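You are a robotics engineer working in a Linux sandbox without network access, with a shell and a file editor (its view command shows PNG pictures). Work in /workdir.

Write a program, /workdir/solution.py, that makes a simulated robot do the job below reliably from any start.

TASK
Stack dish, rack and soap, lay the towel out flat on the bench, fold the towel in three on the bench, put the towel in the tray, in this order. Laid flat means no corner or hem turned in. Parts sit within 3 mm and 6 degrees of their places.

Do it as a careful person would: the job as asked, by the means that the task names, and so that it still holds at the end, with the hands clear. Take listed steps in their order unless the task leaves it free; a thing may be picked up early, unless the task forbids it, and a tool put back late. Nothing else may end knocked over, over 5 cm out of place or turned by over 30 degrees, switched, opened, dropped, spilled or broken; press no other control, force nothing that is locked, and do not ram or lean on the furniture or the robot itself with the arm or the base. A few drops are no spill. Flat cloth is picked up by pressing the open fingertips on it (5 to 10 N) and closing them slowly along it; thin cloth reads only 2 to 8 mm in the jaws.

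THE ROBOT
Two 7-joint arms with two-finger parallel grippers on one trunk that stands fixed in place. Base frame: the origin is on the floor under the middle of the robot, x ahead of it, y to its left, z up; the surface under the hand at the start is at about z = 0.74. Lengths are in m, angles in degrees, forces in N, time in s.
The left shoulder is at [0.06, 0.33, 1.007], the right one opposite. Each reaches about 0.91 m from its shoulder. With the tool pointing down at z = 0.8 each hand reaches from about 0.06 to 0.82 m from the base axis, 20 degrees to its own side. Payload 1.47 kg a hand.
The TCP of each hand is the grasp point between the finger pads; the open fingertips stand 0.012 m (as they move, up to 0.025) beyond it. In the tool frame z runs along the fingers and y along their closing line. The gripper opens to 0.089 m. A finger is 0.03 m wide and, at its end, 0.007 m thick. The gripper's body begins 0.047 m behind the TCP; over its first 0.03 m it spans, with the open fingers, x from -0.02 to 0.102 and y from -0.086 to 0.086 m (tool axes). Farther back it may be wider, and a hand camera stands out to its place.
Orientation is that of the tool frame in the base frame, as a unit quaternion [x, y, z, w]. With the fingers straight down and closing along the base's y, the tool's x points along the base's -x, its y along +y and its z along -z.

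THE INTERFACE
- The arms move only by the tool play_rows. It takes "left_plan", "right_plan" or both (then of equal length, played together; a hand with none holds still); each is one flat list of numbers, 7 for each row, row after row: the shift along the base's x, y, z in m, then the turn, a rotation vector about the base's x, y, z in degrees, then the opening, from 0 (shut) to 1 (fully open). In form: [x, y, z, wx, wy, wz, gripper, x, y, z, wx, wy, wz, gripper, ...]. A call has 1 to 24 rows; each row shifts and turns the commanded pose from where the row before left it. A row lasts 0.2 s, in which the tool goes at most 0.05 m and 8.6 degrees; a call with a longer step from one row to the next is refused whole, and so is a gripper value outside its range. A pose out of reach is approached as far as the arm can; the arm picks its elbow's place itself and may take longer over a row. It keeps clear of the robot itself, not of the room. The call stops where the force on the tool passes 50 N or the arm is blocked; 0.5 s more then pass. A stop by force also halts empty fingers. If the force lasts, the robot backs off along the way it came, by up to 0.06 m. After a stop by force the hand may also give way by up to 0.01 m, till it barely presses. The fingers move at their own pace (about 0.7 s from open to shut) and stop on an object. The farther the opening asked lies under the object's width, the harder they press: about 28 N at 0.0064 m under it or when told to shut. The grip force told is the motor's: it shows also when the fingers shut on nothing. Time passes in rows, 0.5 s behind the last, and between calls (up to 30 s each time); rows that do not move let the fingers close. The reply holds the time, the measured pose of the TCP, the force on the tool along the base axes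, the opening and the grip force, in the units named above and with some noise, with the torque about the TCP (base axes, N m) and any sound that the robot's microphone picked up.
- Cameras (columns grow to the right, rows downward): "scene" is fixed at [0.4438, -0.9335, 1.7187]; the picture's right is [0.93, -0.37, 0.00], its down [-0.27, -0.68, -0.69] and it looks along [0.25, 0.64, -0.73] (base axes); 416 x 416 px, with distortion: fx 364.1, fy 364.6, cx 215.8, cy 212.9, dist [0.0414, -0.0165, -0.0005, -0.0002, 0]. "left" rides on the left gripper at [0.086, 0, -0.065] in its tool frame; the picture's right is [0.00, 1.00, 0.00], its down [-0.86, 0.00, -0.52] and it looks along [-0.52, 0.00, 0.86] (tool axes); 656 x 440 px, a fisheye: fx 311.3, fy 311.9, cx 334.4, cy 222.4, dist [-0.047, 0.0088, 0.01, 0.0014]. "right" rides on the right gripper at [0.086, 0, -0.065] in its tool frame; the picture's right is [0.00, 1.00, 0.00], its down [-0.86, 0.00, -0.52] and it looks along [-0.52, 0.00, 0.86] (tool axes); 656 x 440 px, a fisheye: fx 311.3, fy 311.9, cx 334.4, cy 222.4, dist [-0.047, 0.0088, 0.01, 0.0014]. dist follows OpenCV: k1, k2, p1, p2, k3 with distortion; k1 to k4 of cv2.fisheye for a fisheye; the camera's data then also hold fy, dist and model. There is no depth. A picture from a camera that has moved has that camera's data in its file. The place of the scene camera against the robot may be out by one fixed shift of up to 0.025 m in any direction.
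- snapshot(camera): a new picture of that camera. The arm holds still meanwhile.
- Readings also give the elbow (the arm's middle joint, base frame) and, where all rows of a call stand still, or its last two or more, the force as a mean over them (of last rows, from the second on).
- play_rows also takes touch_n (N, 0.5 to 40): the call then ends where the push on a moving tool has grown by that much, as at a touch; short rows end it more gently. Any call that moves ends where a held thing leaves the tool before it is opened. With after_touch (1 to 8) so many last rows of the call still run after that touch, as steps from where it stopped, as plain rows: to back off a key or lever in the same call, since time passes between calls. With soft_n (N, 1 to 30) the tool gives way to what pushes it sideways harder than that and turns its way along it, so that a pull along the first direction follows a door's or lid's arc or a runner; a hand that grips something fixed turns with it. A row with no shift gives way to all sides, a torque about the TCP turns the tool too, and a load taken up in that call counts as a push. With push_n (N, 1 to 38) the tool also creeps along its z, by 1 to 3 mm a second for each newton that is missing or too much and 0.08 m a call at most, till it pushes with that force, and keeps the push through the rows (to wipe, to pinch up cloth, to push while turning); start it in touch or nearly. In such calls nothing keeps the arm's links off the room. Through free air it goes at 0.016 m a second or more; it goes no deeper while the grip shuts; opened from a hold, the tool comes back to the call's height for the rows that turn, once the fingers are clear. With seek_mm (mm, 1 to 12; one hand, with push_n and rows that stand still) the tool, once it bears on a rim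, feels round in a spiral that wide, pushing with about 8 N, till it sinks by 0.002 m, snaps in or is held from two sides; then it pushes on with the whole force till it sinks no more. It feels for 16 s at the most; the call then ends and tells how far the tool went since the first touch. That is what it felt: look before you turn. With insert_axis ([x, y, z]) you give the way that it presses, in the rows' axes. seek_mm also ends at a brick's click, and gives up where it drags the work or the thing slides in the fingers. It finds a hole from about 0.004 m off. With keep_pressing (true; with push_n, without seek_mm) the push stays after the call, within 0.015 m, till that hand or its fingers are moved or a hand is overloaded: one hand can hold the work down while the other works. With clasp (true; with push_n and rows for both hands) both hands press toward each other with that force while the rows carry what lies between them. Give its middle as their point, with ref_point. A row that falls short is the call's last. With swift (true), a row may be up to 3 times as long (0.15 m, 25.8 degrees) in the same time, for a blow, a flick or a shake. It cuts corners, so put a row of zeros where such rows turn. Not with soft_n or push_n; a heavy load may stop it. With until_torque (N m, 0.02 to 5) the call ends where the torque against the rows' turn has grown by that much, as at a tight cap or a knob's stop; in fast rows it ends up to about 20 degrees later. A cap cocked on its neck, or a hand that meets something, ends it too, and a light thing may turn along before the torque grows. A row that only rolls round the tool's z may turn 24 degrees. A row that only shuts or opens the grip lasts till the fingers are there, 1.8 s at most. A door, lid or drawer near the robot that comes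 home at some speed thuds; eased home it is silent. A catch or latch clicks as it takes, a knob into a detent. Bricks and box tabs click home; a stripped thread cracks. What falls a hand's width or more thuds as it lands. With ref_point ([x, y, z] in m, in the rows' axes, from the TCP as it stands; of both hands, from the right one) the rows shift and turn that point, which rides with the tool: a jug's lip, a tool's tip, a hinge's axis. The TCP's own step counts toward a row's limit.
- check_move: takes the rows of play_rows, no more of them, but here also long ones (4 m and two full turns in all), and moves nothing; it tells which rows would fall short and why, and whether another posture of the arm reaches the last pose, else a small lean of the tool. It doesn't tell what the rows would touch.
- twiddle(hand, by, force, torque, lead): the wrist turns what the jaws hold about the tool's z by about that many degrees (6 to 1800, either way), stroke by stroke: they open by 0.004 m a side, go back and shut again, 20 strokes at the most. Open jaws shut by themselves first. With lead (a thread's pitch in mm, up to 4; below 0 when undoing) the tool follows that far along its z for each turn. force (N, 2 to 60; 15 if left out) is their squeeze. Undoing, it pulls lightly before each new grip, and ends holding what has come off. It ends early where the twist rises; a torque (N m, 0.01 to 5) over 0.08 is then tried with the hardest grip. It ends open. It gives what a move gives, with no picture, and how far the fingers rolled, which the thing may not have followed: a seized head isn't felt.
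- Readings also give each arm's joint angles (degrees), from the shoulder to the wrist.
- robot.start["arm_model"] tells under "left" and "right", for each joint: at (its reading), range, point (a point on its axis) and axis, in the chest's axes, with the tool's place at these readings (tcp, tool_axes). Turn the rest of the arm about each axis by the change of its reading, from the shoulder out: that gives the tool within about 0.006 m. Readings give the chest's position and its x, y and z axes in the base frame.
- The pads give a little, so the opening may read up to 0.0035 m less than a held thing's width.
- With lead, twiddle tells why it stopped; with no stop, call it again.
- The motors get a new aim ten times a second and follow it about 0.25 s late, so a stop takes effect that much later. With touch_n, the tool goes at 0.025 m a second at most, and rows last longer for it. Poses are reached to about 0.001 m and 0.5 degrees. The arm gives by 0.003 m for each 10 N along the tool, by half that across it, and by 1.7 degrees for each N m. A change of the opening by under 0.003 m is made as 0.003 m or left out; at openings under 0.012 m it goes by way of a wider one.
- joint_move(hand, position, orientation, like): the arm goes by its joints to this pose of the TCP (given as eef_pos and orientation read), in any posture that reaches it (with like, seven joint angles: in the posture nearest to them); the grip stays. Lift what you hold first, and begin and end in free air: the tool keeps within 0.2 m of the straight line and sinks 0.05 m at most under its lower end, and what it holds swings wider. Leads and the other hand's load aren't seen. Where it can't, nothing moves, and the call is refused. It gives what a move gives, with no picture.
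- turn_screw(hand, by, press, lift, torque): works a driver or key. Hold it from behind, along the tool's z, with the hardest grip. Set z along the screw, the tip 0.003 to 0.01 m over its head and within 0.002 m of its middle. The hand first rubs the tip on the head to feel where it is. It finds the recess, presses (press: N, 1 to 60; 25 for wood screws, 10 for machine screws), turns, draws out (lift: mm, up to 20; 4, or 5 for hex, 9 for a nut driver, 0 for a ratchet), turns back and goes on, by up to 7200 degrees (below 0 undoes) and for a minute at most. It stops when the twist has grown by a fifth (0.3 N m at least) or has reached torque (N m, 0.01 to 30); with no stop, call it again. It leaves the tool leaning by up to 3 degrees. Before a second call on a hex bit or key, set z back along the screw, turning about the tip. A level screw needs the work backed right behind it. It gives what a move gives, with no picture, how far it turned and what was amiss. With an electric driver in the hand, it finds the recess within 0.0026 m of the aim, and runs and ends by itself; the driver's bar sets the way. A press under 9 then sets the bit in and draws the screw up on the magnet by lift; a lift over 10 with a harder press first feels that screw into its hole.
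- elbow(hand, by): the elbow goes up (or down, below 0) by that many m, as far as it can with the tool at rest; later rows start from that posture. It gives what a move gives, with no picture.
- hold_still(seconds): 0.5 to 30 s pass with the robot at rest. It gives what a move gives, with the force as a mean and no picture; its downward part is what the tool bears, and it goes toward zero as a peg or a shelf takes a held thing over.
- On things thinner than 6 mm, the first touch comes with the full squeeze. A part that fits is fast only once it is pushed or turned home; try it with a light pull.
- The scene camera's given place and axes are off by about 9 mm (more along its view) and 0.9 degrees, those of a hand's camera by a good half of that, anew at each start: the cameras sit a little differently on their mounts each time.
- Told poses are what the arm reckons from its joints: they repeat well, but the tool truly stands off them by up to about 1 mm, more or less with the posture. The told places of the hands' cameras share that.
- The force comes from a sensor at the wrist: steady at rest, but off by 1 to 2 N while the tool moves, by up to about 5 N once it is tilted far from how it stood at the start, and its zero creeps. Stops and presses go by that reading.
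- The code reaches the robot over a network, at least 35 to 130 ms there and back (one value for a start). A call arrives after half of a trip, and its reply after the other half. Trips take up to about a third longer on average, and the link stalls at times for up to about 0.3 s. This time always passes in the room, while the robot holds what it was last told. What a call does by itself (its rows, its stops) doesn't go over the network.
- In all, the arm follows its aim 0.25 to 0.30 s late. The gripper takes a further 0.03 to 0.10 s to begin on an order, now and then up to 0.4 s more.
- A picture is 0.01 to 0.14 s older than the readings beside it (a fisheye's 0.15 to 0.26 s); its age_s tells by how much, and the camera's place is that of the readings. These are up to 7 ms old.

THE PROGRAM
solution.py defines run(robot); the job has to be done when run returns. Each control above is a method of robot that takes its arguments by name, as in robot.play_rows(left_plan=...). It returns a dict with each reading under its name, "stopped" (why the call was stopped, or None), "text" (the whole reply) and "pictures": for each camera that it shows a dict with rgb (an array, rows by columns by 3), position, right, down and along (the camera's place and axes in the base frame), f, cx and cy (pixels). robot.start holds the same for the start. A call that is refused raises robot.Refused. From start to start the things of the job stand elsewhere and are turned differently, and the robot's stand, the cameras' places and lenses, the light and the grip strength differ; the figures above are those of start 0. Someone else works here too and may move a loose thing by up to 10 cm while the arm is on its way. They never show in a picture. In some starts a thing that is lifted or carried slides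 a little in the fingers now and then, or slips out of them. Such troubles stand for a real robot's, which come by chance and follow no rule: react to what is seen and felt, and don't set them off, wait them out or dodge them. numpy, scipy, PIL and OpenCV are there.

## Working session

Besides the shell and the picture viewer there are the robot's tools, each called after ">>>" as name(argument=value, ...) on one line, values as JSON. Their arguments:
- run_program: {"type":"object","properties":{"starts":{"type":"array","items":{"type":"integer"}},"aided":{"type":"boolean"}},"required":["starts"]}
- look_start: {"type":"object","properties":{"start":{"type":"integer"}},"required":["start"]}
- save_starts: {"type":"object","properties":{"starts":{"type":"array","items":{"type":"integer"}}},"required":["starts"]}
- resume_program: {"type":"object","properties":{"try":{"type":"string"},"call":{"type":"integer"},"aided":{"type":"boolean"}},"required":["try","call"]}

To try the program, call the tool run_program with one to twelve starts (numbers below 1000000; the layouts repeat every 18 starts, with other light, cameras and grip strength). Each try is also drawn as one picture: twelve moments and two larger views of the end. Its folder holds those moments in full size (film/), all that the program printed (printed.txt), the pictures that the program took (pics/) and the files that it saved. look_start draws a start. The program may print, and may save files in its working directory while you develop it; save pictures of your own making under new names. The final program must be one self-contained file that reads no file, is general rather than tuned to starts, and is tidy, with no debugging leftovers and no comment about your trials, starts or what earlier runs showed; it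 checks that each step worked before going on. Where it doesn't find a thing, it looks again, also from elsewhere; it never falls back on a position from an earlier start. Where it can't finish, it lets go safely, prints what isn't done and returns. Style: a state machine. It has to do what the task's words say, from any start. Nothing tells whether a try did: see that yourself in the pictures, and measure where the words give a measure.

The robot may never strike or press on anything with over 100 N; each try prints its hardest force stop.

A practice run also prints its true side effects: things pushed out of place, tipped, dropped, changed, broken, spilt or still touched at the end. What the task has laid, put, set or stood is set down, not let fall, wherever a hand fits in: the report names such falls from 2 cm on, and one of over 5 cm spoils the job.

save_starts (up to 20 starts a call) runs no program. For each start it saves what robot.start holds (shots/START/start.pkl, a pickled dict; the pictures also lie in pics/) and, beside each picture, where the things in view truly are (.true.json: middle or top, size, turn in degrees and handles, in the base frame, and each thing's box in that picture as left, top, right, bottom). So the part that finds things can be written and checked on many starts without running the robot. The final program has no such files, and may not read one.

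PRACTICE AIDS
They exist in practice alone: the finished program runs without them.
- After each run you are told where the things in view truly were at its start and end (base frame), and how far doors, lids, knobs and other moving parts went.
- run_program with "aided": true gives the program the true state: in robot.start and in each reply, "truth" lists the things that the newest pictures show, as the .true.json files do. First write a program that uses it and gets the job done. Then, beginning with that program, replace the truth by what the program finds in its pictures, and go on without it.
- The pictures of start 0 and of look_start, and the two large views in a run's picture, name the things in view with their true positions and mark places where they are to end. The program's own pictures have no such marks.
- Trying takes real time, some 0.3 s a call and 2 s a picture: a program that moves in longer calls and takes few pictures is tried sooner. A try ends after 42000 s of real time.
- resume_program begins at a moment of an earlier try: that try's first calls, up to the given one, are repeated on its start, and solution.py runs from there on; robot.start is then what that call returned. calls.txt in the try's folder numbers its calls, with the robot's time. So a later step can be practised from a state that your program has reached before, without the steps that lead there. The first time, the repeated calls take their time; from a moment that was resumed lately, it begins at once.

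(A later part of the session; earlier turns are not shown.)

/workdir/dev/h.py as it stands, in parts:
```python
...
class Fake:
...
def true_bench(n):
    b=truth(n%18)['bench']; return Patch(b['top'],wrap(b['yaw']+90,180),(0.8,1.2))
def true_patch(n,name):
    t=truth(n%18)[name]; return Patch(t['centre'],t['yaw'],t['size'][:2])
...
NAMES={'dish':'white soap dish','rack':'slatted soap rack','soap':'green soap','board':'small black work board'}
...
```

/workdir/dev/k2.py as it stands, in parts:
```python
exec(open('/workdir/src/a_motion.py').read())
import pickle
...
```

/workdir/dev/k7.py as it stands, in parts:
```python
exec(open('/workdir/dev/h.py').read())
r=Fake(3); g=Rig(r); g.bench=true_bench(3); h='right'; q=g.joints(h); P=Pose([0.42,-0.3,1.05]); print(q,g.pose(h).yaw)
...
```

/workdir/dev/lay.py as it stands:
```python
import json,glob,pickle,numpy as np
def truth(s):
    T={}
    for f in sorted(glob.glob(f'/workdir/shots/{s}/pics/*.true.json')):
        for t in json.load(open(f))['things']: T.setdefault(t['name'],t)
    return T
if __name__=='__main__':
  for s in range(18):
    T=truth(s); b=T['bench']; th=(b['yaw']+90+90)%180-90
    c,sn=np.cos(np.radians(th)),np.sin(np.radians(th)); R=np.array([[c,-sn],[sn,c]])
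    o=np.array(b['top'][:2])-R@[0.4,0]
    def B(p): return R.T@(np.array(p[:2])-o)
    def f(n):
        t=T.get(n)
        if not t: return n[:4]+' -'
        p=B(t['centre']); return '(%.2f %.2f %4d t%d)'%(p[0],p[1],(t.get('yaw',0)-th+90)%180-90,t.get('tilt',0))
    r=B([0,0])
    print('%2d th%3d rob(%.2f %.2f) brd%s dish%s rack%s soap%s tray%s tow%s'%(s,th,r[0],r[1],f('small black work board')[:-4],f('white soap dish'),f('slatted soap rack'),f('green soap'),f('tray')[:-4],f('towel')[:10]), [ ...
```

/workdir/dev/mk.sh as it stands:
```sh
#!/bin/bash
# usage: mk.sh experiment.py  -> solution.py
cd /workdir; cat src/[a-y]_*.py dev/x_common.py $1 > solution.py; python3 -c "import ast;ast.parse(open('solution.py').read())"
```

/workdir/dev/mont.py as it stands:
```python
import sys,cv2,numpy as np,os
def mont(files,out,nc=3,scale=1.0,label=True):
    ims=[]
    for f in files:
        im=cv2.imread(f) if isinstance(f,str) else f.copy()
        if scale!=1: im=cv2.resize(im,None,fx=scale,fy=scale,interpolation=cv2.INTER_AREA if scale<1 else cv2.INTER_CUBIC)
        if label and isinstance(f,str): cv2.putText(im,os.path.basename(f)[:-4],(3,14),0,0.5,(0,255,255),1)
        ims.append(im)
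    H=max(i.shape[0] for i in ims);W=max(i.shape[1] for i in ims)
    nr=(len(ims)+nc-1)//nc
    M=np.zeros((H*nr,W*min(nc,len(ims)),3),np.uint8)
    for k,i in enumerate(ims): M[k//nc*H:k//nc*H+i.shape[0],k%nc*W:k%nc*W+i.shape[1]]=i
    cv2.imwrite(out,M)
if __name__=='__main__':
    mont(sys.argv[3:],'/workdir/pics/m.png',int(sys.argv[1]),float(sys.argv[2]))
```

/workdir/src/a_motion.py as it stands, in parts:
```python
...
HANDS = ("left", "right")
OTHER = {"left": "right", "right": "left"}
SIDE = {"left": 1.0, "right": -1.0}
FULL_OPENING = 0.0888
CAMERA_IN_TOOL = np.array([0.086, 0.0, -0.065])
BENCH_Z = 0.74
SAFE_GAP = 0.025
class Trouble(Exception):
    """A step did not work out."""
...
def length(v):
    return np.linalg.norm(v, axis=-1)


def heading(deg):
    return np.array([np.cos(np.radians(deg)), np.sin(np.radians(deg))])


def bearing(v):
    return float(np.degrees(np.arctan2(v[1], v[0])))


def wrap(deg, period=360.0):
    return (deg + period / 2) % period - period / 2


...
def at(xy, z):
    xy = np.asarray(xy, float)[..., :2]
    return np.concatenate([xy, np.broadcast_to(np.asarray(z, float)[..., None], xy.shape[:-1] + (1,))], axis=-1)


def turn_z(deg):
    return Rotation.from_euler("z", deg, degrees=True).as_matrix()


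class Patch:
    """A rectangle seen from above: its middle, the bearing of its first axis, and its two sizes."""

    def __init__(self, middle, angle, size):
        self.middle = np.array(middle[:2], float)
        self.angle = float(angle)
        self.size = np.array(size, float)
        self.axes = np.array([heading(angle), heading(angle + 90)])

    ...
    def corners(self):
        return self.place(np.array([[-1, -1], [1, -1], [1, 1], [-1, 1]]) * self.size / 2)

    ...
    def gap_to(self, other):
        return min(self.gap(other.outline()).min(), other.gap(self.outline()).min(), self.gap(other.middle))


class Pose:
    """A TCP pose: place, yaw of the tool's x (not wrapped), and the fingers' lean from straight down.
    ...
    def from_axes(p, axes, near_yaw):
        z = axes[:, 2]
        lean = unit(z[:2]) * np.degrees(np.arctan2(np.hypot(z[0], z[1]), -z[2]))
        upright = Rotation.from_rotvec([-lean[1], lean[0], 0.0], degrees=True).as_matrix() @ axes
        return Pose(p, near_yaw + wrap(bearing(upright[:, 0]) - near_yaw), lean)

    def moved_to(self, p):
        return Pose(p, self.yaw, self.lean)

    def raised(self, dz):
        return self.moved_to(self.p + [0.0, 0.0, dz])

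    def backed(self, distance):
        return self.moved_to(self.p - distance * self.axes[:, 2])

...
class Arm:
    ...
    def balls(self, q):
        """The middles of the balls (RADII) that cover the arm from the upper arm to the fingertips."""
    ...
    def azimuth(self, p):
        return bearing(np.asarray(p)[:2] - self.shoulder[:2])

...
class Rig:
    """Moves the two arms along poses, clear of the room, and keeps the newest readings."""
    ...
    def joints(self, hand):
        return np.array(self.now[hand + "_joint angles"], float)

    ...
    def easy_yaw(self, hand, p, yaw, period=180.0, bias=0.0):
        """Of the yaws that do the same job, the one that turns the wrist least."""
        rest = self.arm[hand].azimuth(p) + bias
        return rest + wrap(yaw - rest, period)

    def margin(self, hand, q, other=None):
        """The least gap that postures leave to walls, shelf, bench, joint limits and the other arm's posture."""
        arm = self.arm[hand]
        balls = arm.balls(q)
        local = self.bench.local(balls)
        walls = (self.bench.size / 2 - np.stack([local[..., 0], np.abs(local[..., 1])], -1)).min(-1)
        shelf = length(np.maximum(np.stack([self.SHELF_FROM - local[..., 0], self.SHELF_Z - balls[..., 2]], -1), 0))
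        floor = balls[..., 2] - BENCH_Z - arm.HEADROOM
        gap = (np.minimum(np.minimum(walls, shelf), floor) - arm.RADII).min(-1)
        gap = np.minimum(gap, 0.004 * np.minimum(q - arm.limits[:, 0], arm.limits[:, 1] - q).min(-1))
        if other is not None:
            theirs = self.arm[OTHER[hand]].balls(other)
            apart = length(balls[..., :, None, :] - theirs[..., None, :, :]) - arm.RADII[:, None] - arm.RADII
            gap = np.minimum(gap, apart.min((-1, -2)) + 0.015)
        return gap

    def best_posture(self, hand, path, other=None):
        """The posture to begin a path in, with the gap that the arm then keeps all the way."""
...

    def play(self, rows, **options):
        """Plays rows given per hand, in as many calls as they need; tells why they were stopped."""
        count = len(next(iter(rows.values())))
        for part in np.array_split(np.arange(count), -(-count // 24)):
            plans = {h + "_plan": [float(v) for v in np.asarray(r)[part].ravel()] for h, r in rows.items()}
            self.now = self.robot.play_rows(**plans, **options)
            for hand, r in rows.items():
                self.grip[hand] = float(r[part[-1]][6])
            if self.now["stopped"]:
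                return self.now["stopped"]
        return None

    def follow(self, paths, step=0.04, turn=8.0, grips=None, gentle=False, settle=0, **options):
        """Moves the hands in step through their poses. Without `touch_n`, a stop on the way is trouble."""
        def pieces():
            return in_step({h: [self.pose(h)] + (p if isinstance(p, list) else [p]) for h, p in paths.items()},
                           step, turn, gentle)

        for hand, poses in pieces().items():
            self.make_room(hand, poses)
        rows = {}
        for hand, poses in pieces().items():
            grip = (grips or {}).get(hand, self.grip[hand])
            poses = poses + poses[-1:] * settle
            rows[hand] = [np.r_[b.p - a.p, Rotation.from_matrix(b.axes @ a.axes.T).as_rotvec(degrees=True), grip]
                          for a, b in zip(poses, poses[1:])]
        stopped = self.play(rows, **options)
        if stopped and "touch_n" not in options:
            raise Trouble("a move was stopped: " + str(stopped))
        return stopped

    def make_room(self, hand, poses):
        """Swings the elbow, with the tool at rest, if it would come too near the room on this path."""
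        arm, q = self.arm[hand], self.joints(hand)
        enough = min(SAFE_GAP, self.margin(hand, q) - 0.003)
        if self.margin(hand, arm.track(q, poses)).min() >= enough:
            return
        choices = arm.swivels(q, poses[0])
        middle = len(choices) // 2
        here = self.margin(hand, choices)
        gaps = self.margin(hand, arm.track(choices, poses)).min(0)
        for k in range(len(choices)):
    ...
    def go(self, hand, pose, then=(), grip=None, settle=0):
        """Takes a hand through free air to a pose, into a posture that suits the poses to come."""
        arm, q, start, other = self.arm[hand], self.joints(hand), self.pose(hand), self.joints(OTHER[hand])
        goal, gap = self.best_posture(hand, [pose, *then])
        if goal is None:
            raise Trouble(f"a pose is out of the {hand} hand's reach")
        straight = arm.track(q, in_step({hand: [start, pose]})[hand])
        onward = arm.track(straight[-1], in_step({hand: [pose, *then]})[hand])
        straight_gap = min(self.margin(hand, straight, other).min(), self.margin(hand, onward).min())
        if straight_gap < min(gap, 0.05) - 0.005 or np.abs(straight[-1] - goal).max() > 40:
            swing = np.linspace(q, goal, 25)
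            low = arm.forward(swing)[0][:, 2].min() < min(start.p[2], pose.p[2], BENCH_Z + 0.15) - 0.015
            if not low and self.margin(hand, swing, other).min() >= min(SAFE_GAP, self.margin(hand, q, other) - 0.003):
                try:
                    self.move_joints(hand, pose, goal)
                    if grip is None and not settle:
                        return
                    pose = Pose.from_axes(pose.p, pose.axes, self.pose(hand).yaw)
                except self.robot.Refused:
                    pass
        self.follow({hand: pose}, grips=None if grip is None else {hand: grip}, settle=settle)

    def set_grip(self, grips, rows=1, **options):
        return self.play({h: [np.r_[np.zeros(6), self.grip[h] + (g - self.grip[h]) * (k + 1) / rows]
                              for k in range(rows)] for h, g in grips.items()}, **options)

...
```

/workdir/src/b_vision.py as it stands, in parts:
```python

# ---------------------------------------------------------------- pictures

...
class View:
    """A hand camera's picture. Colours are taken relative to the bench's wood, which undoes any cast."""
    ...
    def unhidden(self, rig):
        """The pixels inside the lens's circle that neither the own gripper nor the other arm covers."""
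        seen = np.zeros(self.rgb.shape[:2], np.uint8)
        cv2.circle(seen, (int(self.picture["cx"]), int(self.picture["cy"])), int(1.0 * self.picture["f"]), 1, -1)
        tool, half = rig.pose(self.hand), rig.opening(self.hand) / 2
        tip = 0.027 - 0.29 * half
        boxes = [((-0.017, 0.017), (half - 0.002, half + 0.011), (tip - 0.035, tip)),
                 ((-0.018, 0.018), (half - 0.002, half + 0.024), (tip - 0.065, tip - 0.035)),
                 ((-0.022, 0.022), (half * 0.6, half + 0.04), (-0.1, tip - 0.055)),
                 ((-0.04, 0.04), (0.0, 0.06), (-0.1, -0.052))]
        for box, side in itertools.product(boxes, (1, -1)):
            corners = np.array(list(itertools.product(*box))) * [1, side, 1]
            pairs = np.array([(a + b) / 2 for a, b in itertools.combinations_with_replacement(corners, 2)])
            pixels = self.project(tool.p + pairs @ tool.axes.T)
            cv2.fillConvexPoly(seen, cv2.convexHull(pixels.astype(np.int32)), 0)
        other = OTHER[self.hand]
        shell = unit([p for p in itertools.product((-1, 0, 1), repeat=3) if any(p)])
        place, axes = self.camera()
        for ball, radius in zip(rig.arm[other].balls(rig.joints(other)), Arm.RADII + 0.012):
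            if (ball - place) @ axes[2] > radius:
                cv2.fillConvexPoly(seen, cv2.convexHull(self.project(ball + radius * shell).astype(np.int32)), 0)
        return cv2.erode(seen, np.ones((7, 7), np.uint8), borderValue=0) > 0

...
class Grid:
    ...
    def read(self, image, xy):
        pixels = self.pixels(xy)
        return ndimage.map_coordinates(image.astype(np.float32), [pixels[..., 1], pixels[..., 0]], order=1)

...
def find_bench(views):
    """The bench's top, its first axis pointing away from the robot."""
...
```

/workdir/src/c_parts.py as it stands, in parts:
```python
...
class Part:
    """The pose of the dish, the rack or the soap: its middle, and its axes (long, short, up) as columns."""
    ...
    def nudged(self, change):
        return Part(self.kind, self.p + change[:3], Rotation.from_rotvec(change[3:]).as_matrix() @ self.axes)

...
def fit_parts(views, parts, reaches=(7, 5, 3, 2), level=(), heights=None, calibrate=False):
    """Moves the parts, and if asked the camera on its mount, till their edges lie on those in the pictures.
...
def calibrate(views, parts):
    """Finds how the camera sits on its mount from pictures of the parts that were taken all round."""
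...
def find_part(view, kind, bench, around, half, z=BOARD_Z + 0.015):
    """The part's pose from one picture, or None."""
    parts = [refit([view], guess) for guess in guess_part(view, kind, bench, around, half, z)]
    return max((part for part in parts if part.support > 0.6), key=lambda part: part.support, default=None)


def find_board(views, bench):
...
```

```bash
cd /workdir && python3 - <<'EOF'
p='/workdir/src/a_motion.py'; s=open(p).read()
s=s.replace('''        gap = (np.minimum(np.minimum(walls, shelf), floor) - arm.RADII).min(-1)
''','''        gap = (np.minimum(np.minimum(walls, shelf), floor) - arm.RADII).min(-1)
        column = at(arm.shoulder, 0.0) + np.minimum(balls[..., 4:, :], arm.shoulder + 0.05) * [0, 0, 1]
        gap = np.minimum(gap, (length(balls[..., 4:, :] - column) - arm.RADII[4:]).min(-1) - 0.055)
''')
s=s.replace("to walls, shelf, bench, joint limits and the other arm's posture","to the room, the own base, the joints' limits and the other arm")
s=s.replace('''        if stopped and "touch_n" not in options:
            raise Trouble("a move was stopped: " + str(stopped))
        return stopped
''','''        if stopped and "touch_n" not in options:
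            raise Trouble("a move was stopped: " + str(stopped))
        if not stopped and any(length(self.pose(h).p - poses[-1].p) > 0.02 for h, poses in pieces().items()):
            raise Trouble("a move fell short")
        return stopped

    def home_in(self, hand, pose, tolerance=0.0004):
        """Repeats a short move till the readings agree with the pose."""
        for _ in range(4):
            now = self.pose(hand)
            if length(now.p - pose.p) < tolerance and np.abs(now.axes - pose.axes).max() < tolerance / 0.08:
                return
            self.follow({hand: pose}, step=0.02, settle=1)
''')
s=s.replace('''        if goal is None:
            raise Trouble(f"a pose is out of the {hand} hand's reach")
''','''        if gap < SAFE_GAP:
            raise Trouble(f"the {hand} arm has no room at a pose")
''')
s=s.replace('''    def play(self, rows, **options):''','''    def pick(self, hand, plans, other=None):
        """Of (path, anything) pairs in their order of preference, the first that leaves the arm room."""
        best = (SAFE_GAP, None)
        for plan in plans:
            gap = self.best_posture(hand, plan[0], other)[1]
            if gap >= 0.04:
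                return plan
            if gap > best[0]:
                best = (gap, plan)
        if best[1] is None:
            raise Trouble(f"the {hand} arm finds no way")
        return best[1]

    def play(self, rows, **options):''')
s=s.replace('''class Patch:''','''def tip_reach(opening):
    """How far the fingertips stand beyond the TCP."""
    return np.sqrt(0.055 ** 2 - (opening / 2 - 0.009) ** 2) - 0.030


class Patch:''')
open(p,'w').write(s)
p='/workdir/src/b_vision.py'; s=open(p).read()
s=s.replace("tip = 0.027 - 0.29 * half","tip = tip_reach(2 * half) + 0.001")
open(p,'w').write(s)
EOF
cat > src/e_stack.py <<'EOF'


# ---------------------------------------------------------------- stacking

GRIP_DEPTH = {"dish": 0.011, "rack": 0.008, "soap": 0.015}
RACK_SEAT = DISH_FLOOR + (SIZES["rack"][2] - SIZES["dish"][2]) / 2
SOAP_SEAT = RACK_SEAT + (SIZES["rack"][2] + SIZES["soap"][2]) / 2
CARRY_Z = BOARD_Z + 0.062


def grasps(part):
    """Ways to take a part, as (cost, TCP, tool axes, opening before, width held)."""
    long, short, up = part.axes.T
    top = part.p + part.size[2] / 2 * up
    holds = []
    if part.kind == "dish":
        for side, shift in itertools.product((1, -1), (0.0, 0.02, -0.02)):
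            wall = top + side * (part.size[1] - DISH_WALL) / 2 * short + shift * long
            holds += [(20 * abs(shift) + cost, wall, long, DISH_WALL, room, 0.0) for room, cost in ((0.01, 0), (0.005, 0.5))]
    else:
        width = part.size[1] if part.kind == "soap" else 2 * SLATS[-1] + SLAT_WIDTH
        pitches = (0.0, 18.0, -18.0) if part.kind == "soap" else (0.0,)
        for shift, (room, cost), pitch in itertools.product((0.0, 0.012, -0.012), ((0.008, 0), (0.004, 0.5)), pitches):
            holds.append((60 * abs(shift) + cost + abs(pitch) / 20, top + shift * long, long, width, room, pitch))
        if part.kind == "soap":
            holds.append((2.0, top, short, part.size[0], 0.006, 0.0))
    for (cost, point, edge, width, room, pitch), sign in itertools.product(holds, (1, -1)):
        closing = np.cross(-up, sign * edge)
        axes = Rotation.from_rotvec(pitch * closing, degrees=True).as_matrix() @ np.c_[sign * edge, closing, -up]
        tcp = point - GRIP_DEPTH[part.kind] * up - tip_reach(width) * axes[:, 2]
        yield cost, tcp, axes, min(width + 2 * room, FULL_OPENING), width


def finger_room(tcp, axes, opening, obstacles):
    """The gap between the open fingers and those obstacles, given as (patch, top), that reach up to them."""
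    gap = 0.05
    for side in (1, -1):
        tip = tcp + axes @ [0.0, side * (opening / 2 + 0.005), 0.022]
        finger = Patch(tip, bearing(axes[:, 0]), (0.032, 0.012))
        gap = min([gap] + [finger.gap_to(patch) for patch, top in obstacles if top > tip[2] - 0.003])
    return gap


def obstacle(part):
    return part.patch, part.p[2] + np.abs(part.axes[2]) @ part.size / 2


def carried(tool, part, goal):
    """The tool's pose that brings a held part to the goal."""
    turn = goal.axes @ part.axes.T
    return Pose.from_axes(goal.p + turn @ (tool.p - part.p), turn @ tool.axes, tool.yaw + wrap(goal.yaw - part.yaw))


def riding(part, before, after):
    """Where a held part is after the tool has moved."""
    turn = after.axes @ before.axes.T
    return Part(part.kind, after.p + turn @ (part.p - before.p), turn @ part.axes)


def offset(part, goal):
    """How far a part is from its goal: level distance, height, and turn in degrees."""
    return length((part.p - goal.p)[:2]), abs(part.p[2] - goal.p[2]), abs(wrap(part.yaw - goal.yaw, 180))


class Stacker:
    """Finds, takes and sets down the dish, the rack and the soap with one hand."""

    def __init__(self, rig, eyes, hand, board):
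        self.rig, self.eyes, self.hand, self.board = rig, eyes, hand, board
        self.parts = {}
        self.rack_offset = np.zeros(3)

    def survey(self):
        """Looks at the parts from all round, which also tells how the camera sits on its mount."""
        rig, side, views = self.rig, SIDE[self.hand], []
        out = heading(rig.arm[self.hand].azimuth(self.board.middle))
        for ahead, height, turn, lean in ((-0.07, 0.29, 125, 15), (0.0, 0.38, 85, 22), (0.10, 0.29, 20, 28), (0.02, 0.28, -55, 5)):
            views.append(self.eyes.look_over(self.hand, self.board.middle + ahead * out, height, side * turn, lean))
        found = [next(filter(None, (find_part(v, kind, rig.bench, self.board.middle, 0.28) for v in views[1:])), None)
                 for kind in SIZES]
        if sum(part is not None for part in found) < 2:
            raise Trouble("the parts are not in sight")
        self.parts = {part.kind: part for part in calibrate(views, [part for part in found if part])}
        self.board = find_board(views[1:3], rig.bench) or self.board
        return views

    def search(self, kind):
        """Finds a part anew, from one place after another."""
        last = self.parts[kind].p[:2] if kind in self.parts else self.board.middle
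        bench = self.rig.bench
        for target, height, turn in ((last, 0.27, 70), (self.board.middle, 0.38, 85), (last, 0.33, 0),
                                     (bench.place([-0.2, 0.1 * SIDE[self.hand]]), 0.4, 85)):
            view = self.eyes.look_over(self.hand, target, height, SIDE[self.hand] * turn, 22)
            part = find_part(view, kind, bench, target, height * 0.7)
            if part:
                self.parts[kind] = part
                return part
        raise Trouble(f"the {kind} is not to be found")

    def recheck(self, view, kind):
        """The part's pose in a new picture, or None. Whatever else has moved is noted too."""
        for other in self.parts:
            known = self.parts[other]
            fitted = fit_parts([view], list(self.parts.values()), (5, 3, 2))[list(self.parts).index(other)]
            if fitted.support < 0.8 and other == kind:
                fitted = find_part(view, kind, self.rig.bench, known.p, 0.17, known.p[2] + 0.008)
                if fitted is None:
                    return None
            if other == kind:
                self.parts[kind] = fitted
        return self.parts[kind]

    def obstacles(self, kind):
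        return [obstacle(part) for part in self.parts.values() if part.kind != kind] + [(self.board, BOARD_Z)]

    def site_cost(self, dish):
        """How ill a level dish would stand here, or None if it cannot."""
        bench, board, patch = self.rig.bench, self.board, dish.patch
        others = [part for part in self.parts.values() if part.kind != "dish"]
        gap = min([0.03] + [patch.gap_to(part.patch) for part in others])
        reach = length(patch.middle - self.rig.arm[self.hand].shoulder[:2])
        if gap < 0.007 or not 0.29 < reach < 0.68 or bench.gap(patch.corners()).max() > -0.02:
            return None
        if dish.p[2] > BOARD_Z + 0.003 and board.gap(patch.middle) < -0.026:
            cost = 40 * np.maximum(board.gap(patch.corners()), 0.0).max()
        elif dish.p[2] < BOARD_Z + 0.003 and board.gap_to(patch) > 0.008:
            cost = 2.0
        else:
            return None
        for part in others:
            if not any(finger_room(tcp, axes, opening, [obstacle(dish)]) > 0.005
                       for _, tcp, axes, opening, _ in grasps(part)):
                return None
        inward = SIDE[self.hand] * (bench.local(board.middle)[1] - bench.local(patch.corners())[:, 1]).max()
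        to_wall = bench.size[1] / 2 - abs(bench.local(patch.middle)[1])
        return cost + 40 * (0.03 - gap) + 30 * max(inward - 0.06, 0.0) + 40 * max(0.2 - to_wall, 0.0) + 8 * max(0.36 - reach, 0.0)

    def dish_site(self):
        """Where the dish should go to stand firm and out of the towel's way; None if it stands well."""
        dish, sites = self.parts["dish"], []
        spots = [(u, v, BOARD_Z) for u in np.arange(-0.1, 0.101, 0.01) for v in (-0.045, -0.03, -0.015, 0.0, 0.015, 0.03, 0.045)]
        spots += [(u, v, BENCH_Z) for u in (-0.22, -0.2, 0.2, 0.22) for v in (-0.04, 0.0, 0.04)]
        for (u, v, z), turn in itertools.product(spots, (0, 90)):
            yaw = dish.yaw + wrap(self.board.angle + turn - dish.yaw, 180)
            site = Part("dish", at(self.board.place([u, v]), z + dish.size[2] / 2), turn_z(yaw))
            cost = self.site_cost(site)
            if cost is not None:
                sites.append((cost + abs(yaw - dish.yaw) / 300 + length(site.p - dish.p), site))
        here = self.site_cost(dish) if dish.tilt < 3 else None
        if not sites and here is None:
            raise Trouble("there is no room for the dish")
        cost, site = min(sites, key=lambda pair: pair[0], default=(np.inf, None))
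        return None if here is not None and here < cost + 0.5 else site

    def seat(self, kind):
        """The place of the rack in the dish, or of the soap on the rack."""
        dish = self.parts["dish"]
        local = [0.0, 0.0, RACK_SEAT] if kind == "rack" else self.rack_offset / 2 + [0.0, 0.0, SOAP_SEAT]
        return Part(kind, dish.place(local), dish.axes)

    def plans(self, part, goal):
        """Paths that take the part to the goal, the easiest first, each with its grasp."""
        arm, found = self.rig.arm[self.hand], []
        goals = [goal] if part.kind == "dish" else [goal, goal.nudged(np.r_[0, 0, 0, np.pi * goal.axes[:, 2]])]
        for (cost, tcp, axes, opening, width), end in itertools.product(grasps(part), goals):
            room = finger_room(tcp, axes, opening, self.obstacles(part.kind))
            grasp = Pose.from_axes(tcp, axes, arm.azimuth(tcp))
            drop = carried(grasp, part, end)
            if part.kind == "dish":
                room = min(room, finger_room(drop.p, drop.axes, opening, self.obstacles(part.kind)))
            if room > 0.002:
                cost += abs(drop.yaw - grasp.yaw) / 200 + 100 * max(0.006 - room, 0.0)
                cost += sum(abs(SIDE[self.hand] * (p.yaw - arm.azimuth(p.p)) - 20) for p in (grasp, drop)) / 300
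                path = [grasp.backed(0.06), grasp, grasp.raised(0.04), drop.raised(0.04), drop, drop.raised(0.06)]
                found.append((cost, path, opening, width))
        return [plan[1:] for plan in sorted(found, key=lambda plan: plan[0])]

    def take(self, kind, goal):
        """Takes a part up, once two looks agree on where it lies. Gives its pose in the hand's grip."""
        rig, hand = self.rig, self.hand
        for _ in range(5):
            part = self.parts.get(kind) or self.search(kind)
            path, opening, width = rig.pick(hand, self.plans(part, goal))
            self.eyes.rise(hand, path[0].p[2])
            rig.go(hand, path[0], path[1:], grip=FULL_OPENING / FULL_OPENING, settle=2)
            seen = self.recheck(self.eyes.look(hand), kind) or self.search(kind)
            if length(seen.p - part.p) < 0.004 and offset(seen, part)[2] < 4 and length(rig.pose(hand).p - path[0].p) < 0.01:
                break
        else:
            raise Trouble(f"the {kind} does not lie still")
        if abs(wrap(seen.yaw - part.yaw)) > 90:
            seen = seen.nudged(np.r_[0, 0, 0, np.pi * seen.axes[:, 2]])
        grasp = carried(path[1], part, seen)
        rig.follow({hand: grasp.backed(0.028)}, step=0.015, grips={hand: opening / FULL_OPENING}, settle=1)
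        again = self.recheck(self.eyes.look(hand), kind)
        if again is None or length(again.p - seen.p) > 0.003:
            raise Trouble(f"the {kind} has been moved")
        if rig.follow({hand: grasp}, step=0.004, touch_n=6):
            raise Trouble(f"the fingers met something at the {kind}")
        rig.set_grip({hand: max(width - 0.009, 0.0) / FULL_OPENING}, rows=3)
        if abs(rig.opening(hand) - width + 0.001) > 0.005:
            raise Trouble(f"the {kind} is not in the fingers")
        closing = grasp.axes[:, 1]
        tool = rig.pose(hand)
        return riding(seen, grasp, tool.moved_to(grasp.p + closing * ((tool.p - grasp.p) @ closing))), width

    def carry(self, held, width, goal, lift=0.0):
        """Moves a held part to the goal, by way of the carrying height if `lift` is given."""
        rig, before = self.rig, self.rig.pose(self.hand)
        ends = [carried(before, held, g) for g in (goal, goal.nudged(np.r_[0, 0, 0, np.pi * goal.axes[:, 2]]))]
        ends.sort(key=lambda pose: abs(pose.yaw - before.yaw))
        paths = [[before.raised(max(lift - held.p[2], 0.01)), end.raised(max(lift - goal.p[2], 0.0)), end] if lift else [end]
                 for end in ends]
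        path = rig.pick(self.hand, [([before] + path,) for path in paths])[0][1:] if lift else paths[0]
        rig.follow({self.hand: path}, step=0.02, turn=6.0, gentle=bool(lift), settle=2)
        if rig.opening(self.hand) < width - 0.006:
            raise Trouble(f"the {held.kind} has slipped out")
        return riding(held, before, rig.pose(self.hand))

    def sight(self, held):
        """The held part as it is now, from a picture that also shows how the dish stands under it."""
        view = self.eyes.look(self.hand)
        held = fit_parts([view], [held], (14, 9, 6, 4, 2))[0]
        if held.support < 0.6:
            raise Trouble(f"the {held.kind} does not show in the fingers")
        dish = fit_parts([view], [self.parts["dish"], held], (9, 6, 3, 2), level=["dish"])[0]
        if dish.support < 0.6:
            return held, None
        return held, dish

    def set_down(self, held, goal, opening):
        """Lowers a held part till it rests, and lets go."""
        rig, hand = self.rig, self.hand
        before = rig.pose(hand)
        end = carried(before, held, goal)
        rig.follow({hand: end}, step=0.002, touch_n=5)
        short = rig.pose(hand).p[2] - end.p[2]
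        if short > 0.007:
            rig.follow({hand: before}, step=0.01, settle=1)
            return False
        rig.set_grip({hand: opening / FULL_OPENING}, rows=4)
        self.parts[held.kind] = goal
        rig.follow({hand: rig.pose(hand).raised(0.06)}, step=0.012, gentle=True)
        return True

    def move_dish(self, site):
        held, width = self.take("dish", site)
        goal = site if abs(wrap(site.yaw - held.yaw)) < 120 else site.nudged(np.r_[0, 0, 0, 0, 0, np.pi])
        held = self.carry(held, width, goal.nudged(np.r_[0, 0, 0.012, 0, 0, 0]), CARRY_Z - 0.015)
        if not self.set_down(held, self.facing(goal.nudged(np.r_[0, 0, -0.002, 0, 0, 0]), held), 0.02):
            raise Trouble("something is under the dish")

    @staticmethod
    def facing(goal, held):
        return goal if abs(wrap(goal.yaw - held.yaw)) < 90 else goal.nudged(np.r_[0, 0, 0, np.pi * goal.axes[:, 2]])

    def stack(self, kind):
        """Puts the rack in the dish or the soap on the rack, steering by pictures that show both."""
        held, width = self.take(kind, self.seat(kind))
        hover = 0.007 + (SIZES["dish"][2] - DISH_FLOOR if kind == "rack" else 0.0)
        lift = CARRY_Z
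        for attempt in range(10):
            goal = self.seat(kind)
            held = self.carry(held, width, goal.nudged(np.r_[0, 0, hover, 0, 0, 0]), lift)
            held, dish = self.sight(held)
            if dish is None:
                before = self.rig.pose(self.hand)
                self.search("dish")
                held, lift = riding(held, before, self.rig.pose(self.hand)), CARRY_Z
                continue
            self.parts["dish"], lift = dish, 0.0
            goal = self.facing(self.seat(kind), held)
            aside, _, turned = offset(held, goal)
            if aside < 0.0005 + 0.0001 * attempt and turned < 0.5 + 0.1 * attempt and held.tilt < 2.5:
                stop = GRIP_DEPTH[kind] - 0.003 if kind == "rack" else -0.0015
                if self.set_down(held, goal.nudged(np.r_[0, 0, stop, 0, 0, 0]), width + 0.014):
                    return
        raise Trouble(f"the {kind} does not go into its place")

    def inspect(self, kinds):
        """Looks at the dish from above; tells for the parts named whether they sit in their places."""
        dish = self.parts["dish"]
        turn = self.rig.easy_yaw(self.hand, dish.p, dish.yaw, 90.0, 60 * SIDE[self.hand]) - self.rig.arm[self.hand].azimuth(dish.p)
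        view = self.eyes.look_over(self.hand, dish.p, 0.23, turn, 20)
        fitted = fit_parts([view], [dish] + [self.seat(kind) for kind in kinds], (8, 5, 3, 2))
        if fitted[0].support < 0.7:
            return None
        self.parts["dish"] = dish = fitted[0]
        sits = {}
        for part in fitted[1:]:
            aside, height, turned = offset(part, self.seat(part.kind))
            if part.kind == "rack":
                sits["rack"] = part.support > 0.6 and aside < 0.0025 and height < 0.003 and part.tilt < 3 and turned < 4
                if sits["rack"] and "soap" not in kinds:
                    self.rack_offset = (part.p - dish.p) @ dish.axes * [1, 1, 0]
            else:
                sits["soap"] = part.support > 0.7 and aside < 0.0016 and height < 0.006 and turned < 3
            if part.support > 0.6:
                self.parts[part.kind] = part
        return sits
EOF
cat > src/d_eyes.py <<'EOF'


# ---------------------------------------------------------------- looking

class Eyes:
    """Takes pictures with the hand cameras, from poses that the arms have room for."""

    def __init__(self, rig):
        self.rig = rig
        self.mount = {h: np.zeros(6) for h in HANDS}

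    def look(self, hand):
        picture = self.rig.robot.snapshot(camera=hand)["pictures"][hand]
        return View(self.rig, hand, picture, self.mount[hand])

    def rise(self, hand, z):
        """Takes a hand straight up to this height, if it is lower."""
        pose = self.rig.pose(hand)
        if pose.p[2] < z - 0.01:
            lifted = pose.raised(z - pose.p[2])
            self.rig.follow({hand: lifted})

    def look_over(self, hand, target, height, turn, lean):
        """A picture from above the target; the wrist is turned by about `turn` from the arm's own bearing."""
        rig, arm, plans = self.rig, self.rig.arm[hand], []
        out = arm.azimuth(target)
        for more, less, ahead in itertools.product((0, 25, -25, 50, -50, 90, -90), (0, 12), (0.0, -0.06, 0.06, -0.14)):
            yaw = out + turn + more
            pose = Pose((0, 0, 0), yaw, heading(yaw) * (lean - less))
            place = at(np.asarray(target)[:2] + ahead * heading(out), BENCH_Z + height) - pose.axes @ CAMERA_IN_TOOL
            plans.append((abs(more) / 40 + less / 15 + abs(ahead) / 0.04, [pose.moved_to(place)]))
        pose = rig.pick(hand, [plan[1:] for plan in sorted(plans, key=lambda plan: plan[0])], rig.joints(OTHER[hand]))[0][0]
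        self.rise(hand, min(pose.p[2], BENCH_Z + 0.13))
        rig.go(hand, pose, settle=2)
        return self.look(hand)

    def park(self, hand):
        """Puts a hand in front of its own shoulder, out of the other's way."""
        rig = self.rig
        plans = [([Pose(at(rig.arm[hand].shoulder[:2] + reach * heading(rig.bench.angle + SIDE[hand] * swing), BENCH_Z + 0.31),
                        rig.bench.angle)],) for swing, reach in itertools.product((0, -10, -20), (0.34, 0.40))]
        pose = rig.pick(hand, plans)[0][0]
        if length(rig.pose(hand).p - pose.p) > 0.02:
            self.rise(hand, BENCH_Z + 0.15)
            rig.go(hand, pose)
EOF
cat > dev/x_common.py <<'EOF'

import time, pickle, traceback
T0=time.time(); LOG=[]; DBG=open('debug.txt','w'); TAG=['']
np.set_printoptions(precision=4,suppress=True,linewidth=200)
def say(*a): print(*a,file=DBG,flush=True)
def brief(t):
    if t['name']=='towel': return 'towel open %.2f top %.3f c %s'%(t['lies_open'],t['top_z'],t['own_corners'])
    return '%s %s y%s t%s'%(t['name'].split()[-1],t['centre'],t['yaw'],t['tilt'])
class Spy:
    def __init__(s,robot): s.r=robot; s.n=0; s.last=robot.start; s.truth=robot.start.get('truth')
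    def __getattr__(s,k):
        f=getattr(s.r,k)
        if k in('start','Refused') or not callable(f): return f
        def call(**kw):
            s.n+=1
            try: l=f(**kw)
            except s.r.Refused as e: say('#',s.n,k,'REFUSED',e); raise
            if k=='snapshot':
                h=kw['camera']; s.truth=l.get('truth')
                if h!='scene':
                    LOG.append(dict(hand=h,tag=TAG[0],call=s.n,mount=MOUNT[0][h].copy() if MOUNT else None,now={a:b for a,b in s.last.items() if a not in('pictures','truth','arm_model')},picture={a:b for a,b in l['pictures'][h].items() if a!='rgb'},truth=l.get('truth')))
                    pickle.dump(LOG,open('log.pkl','wb'))
                say('#',s.n,'LOOK',h,'[%d]'%(len(LOG)-1),*[brief(t) for t in l.get('truth',[]) if t['name'].split()[-1] in WATCH])
                return l
            s.last=l
            hands=[kw['hand']] if 'hand' in kw else [h for h in HANDS if h+'_plan' in kw] or HANDS
            for h in hands:
                say('#',s.n,'%s%s t%.1f'%(k[:5],len(kw.get(h+'_plan',[]))//7 or '',l['clock']),h[0],l[h+'_eef_pos'],'F',l[h+'_contact_force'],'op',l[h+'_opening'],l[h+'_finger_force'],'q',' '.join('%d'%v for v in l[h+'_joint angles']),*['%s=%s'%(a,b) for a,b in kw.items() if a.endswith('_n')],l['stopped'] or '',*[x for x in l['text'].split('\n') if 'reach' in x or 'sound' in x or 'heard' in x])
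            return l
        return call
MOUNT=[]; WATCH=['dish','rack','soap']
def show(v):
    if isinstance(v,Part): return '%s%s y%.1f t%.1f s%.2f'%(v.kind,v.p,v.yaw,v.tilt,v.support)
    if isinstance(v,Patch): return 'patch%s a%.1f %s'%(v.middle,v.angle,v.size)
    if isinstance(v,Pose): return 'pose%s y%.0f l%s'%(v.p,v.yaw,v.lean.round())
    if isinstance(v,(tuple,list)): return '('+', '.join(show(x) for x in v[:6])+')'
    if isinstance(v,dict): return '{'+', '.join('%s:%s'%(k,show(x)) for k,x in v.items())+'}'
    if isinstance(v,View): return 'view'
    if isinstance(v,float): return '%.4f'%v
    if hasattr(v,'__dict__') and type(v).__name__ in('Tip','Sheet'): return type(v).__name__+show({k:x for k,x in v.__dict__.items() if np.size(x)<9 and not isinstance(x,(Grid,View))})
    return str(v)[:150]
def trace(cls,*names):
    for n in names:
        def wrapf(f,n):
            def g(*a,**k):
                say('>',n,*[show(x) for x in a[1:]]); TAG[0]=n
                try: r=f(*a,**k)
                except Trouble as e: say('<',n,'TROUBLE',e); raise
                if r is not None: say('<',n,show(r))
                return r
            return g
        setattr(cls,n,wrapf(getattr(cls,n),n))
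EOF
cat > dev/e9.py <<'EOF'
trace(Stacker,'survey','search','recheck','dish_site','take','sight','set_down','stack','inspect')
def run(robot):
    robot=Spy(robot); g=Rig(robot); eyes=Eyes(g); MOUNT.append(eyes.mount)
    V=[View(g,h,robot.start['pictures'][h],eyes.mount[h]) for h in HANDS]
    g.bench=find_bench(V); board=find_board(V,g.bench)
    eyes.park('right')
    S=Stacker(g,eyes,'left',board)
    try:
        S.survey(); say(show(S.parts),eyes.mount)
        site=S.dish_site()
        if site: S.move_dish(site)
        S.inspect([])
        S.stack('rack'); print(S.inspect(['rack']))
        S.stack('soap'); print(S.inspect(['rack','soap']))
    except Trouble as e:
        print('trouble',e); eyes.look('left')
EOF
dev/mk.sh dev/e9.py
cat > dev/k8.py <<'EOF'
exec(open('/workdir/dev/h.py').read())
for s in range(18):
    r=Fake(s); g=Rig(r); g.bench=true_bench(s); T=truth(s); t0=time.time()
    V=[View(g,h,r.start['pictures'][h],np.zeros(6)) for h in HANDS]; b=find_board(V,g.bench); tb=true_patch(s,NAMES['board'])
    S=Stacker(g,None,'left',b)
    S.parts={k:Part(k,T[NAMES[k]]['centre'],turn_z(T[NAMES[k]]['yaw'])) for k in SIZES}
    site=S.dish_site(); out=['board %s %.0f'%(((b.middle-tb.middle)*1000).round(),wrap(b.angle-tb.angle+90,180))]
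    if site:
        out.append('site %s %.0f z%.3f c%.1f'%(b.local(site.p),wrap(site.yaw-b.angle,180),site.p[2],S.site_cost(site)))
    for k in SIZES:
        if k=='dish' and not site: continue
        try:
            pl=S.plans(S.parts[k],site if k=='dish' else S.seat(k)); path,op,w=g.pick('left',pl)
            out.append('%s #%d y%.0f>%.0f g%.3f'%(k,[p[0] is path for p in pl].index(True),path[1].yaw,path[4].yaw,g.best_posture('left',path)[1]))
        except Trouble as e: out.append(k+' '+str(e))
        S.parts[k]=site if k=='dish' else S.seat(k)
    print(s,*out,'%.1fs'%(time.time()-t0))
EOF
python3 dev/k8.py
```

```text
0 board [-4. -4.] -2 site [0.1   0.015] -90 z0.763 c0.1 dish #0 y-34>-85 g0.111 rack #0 y99>95 g0.126 soap #0 y93>95 g0.114 0.7s
1 board [ 2. -7.] -5 rack #0 y91>89 g0.083 soap #7 y7>89 g0.075 0.8s
2 board [-10.  -0.] -1 site [0.01 0.03] 0 z0.763 c0.0 dish #0 y-2>11 g0.090 rack #0 y103>11 g0.096 soap #0 y-8>11 g0.097 0.8s
3 board [-1.  2.] -1 site [0.1   0.015] -90 z0.763 c0.3 dish #0 y78>111 g0.063 rack #0 y114>111 g0.103 soap #0 y109>111 g0.087 0.7s
4 board [-12.   3.] 1 site [0.01  0.015] -90 z0.763 c0.0 dish #0 y6>-83 g0.088 rack #0 y86>97 g0.130 soap #0 y-88>-83 g0.072 0.8s
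5 board [ 6. -7.] 1 site [0.09  0.015] -90 z0.763 c0.0 dish #0 y53>84 g0.047 rack #0 y79>84 g0.072 soap #6 y79>84 g0.052 0.8s
6 board [ 3. -9.] 4 site [0.1 0. ] 90 z0.763 c0.7 dish #0 y-22>-89 g0.063 rack #0 y101>91 g0.076 soap #0 y-53>-89 g0.045 0.6s
7 board [-3. -2.] 1 site [0.08 0.03] 0 z0.763 c0.0 dish #0 y42>8 g0.067 rack #0 y63>8 g0.062 soap #0 y-12>8 g0.066 0.7s
8 board [3. 2.] 0 rack #0 y-77>-79 g0.053 soap #0 y-83>-79 g0.043 0.6s
9 board [-6. -6.] -1 site [0.1   0.015] -90 z0.763 c0.5 dish #0 y97>93 g0.063 rack #0 y87>93 g0.086 soap #0 y-23>-87 g0.109 0.6s
10 board [ 0. -4.] 1 site [0.1   0.015] -90 z0.763 c0.1 dish #0 y54>86 g0.062 rack #0 y87>86 g0.061 soap #0 y81>86 g0.054 0.7s
11 board [  2. -15.] -1 site [0.1   0.015] -90 z0.763 c0.2 dish #0 y96>85 g0.071 rack #0 y88>85 g0.051 soap #0 y-27>-95 g0.076 0.7s
12 board [-8. -1.] 1 site [0.1   0.015] -90 z0.763 c0.7 dish #0 y72>82 g0.092 rack #0 y102>82 g0.071 soap #0 y77>82 g0.064 0.6s
13 board [-0. -3.] 1 site [0.1   0.015] -90 z0.763 c0.1 dish #0 y95>97 g0.069 rack #0 y98>97 g0.094 soap #0 y42>97 g0.082 0.7s
14 board [2. 2.] 0 site [0.1 0. ] -90 z0.763 c0.1 dish #0 y84>95 g0.090 rack #0 y97>95 g0.073 soap #0 y-25>-85 g0.070 0.7s
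15 board [-1.  1.] 0 site [0.09  0.015] -90 z0.763 c0.1 dish #0 y36>73 g0.076 rack #0 y77>73 g0.069 soap #0 y67>73 g0.056 0.7s
16 board [0. 4.] 0 site [0.1   0.015] -90 z0.763 c0.2 dish #0 y-33>-74 g0.102 rack #0 y99>106 g0.106 soap #0 y-44>-74 g0.068 0.7s
17 board [ -3. -12.] -5 site [0.09  0.015] -90 z0.763 c0.0 dish #0 y74>93 g0.050 rack #0 y98>93 g0.057 soap #0 y76>93 g0.073 0.7s
```

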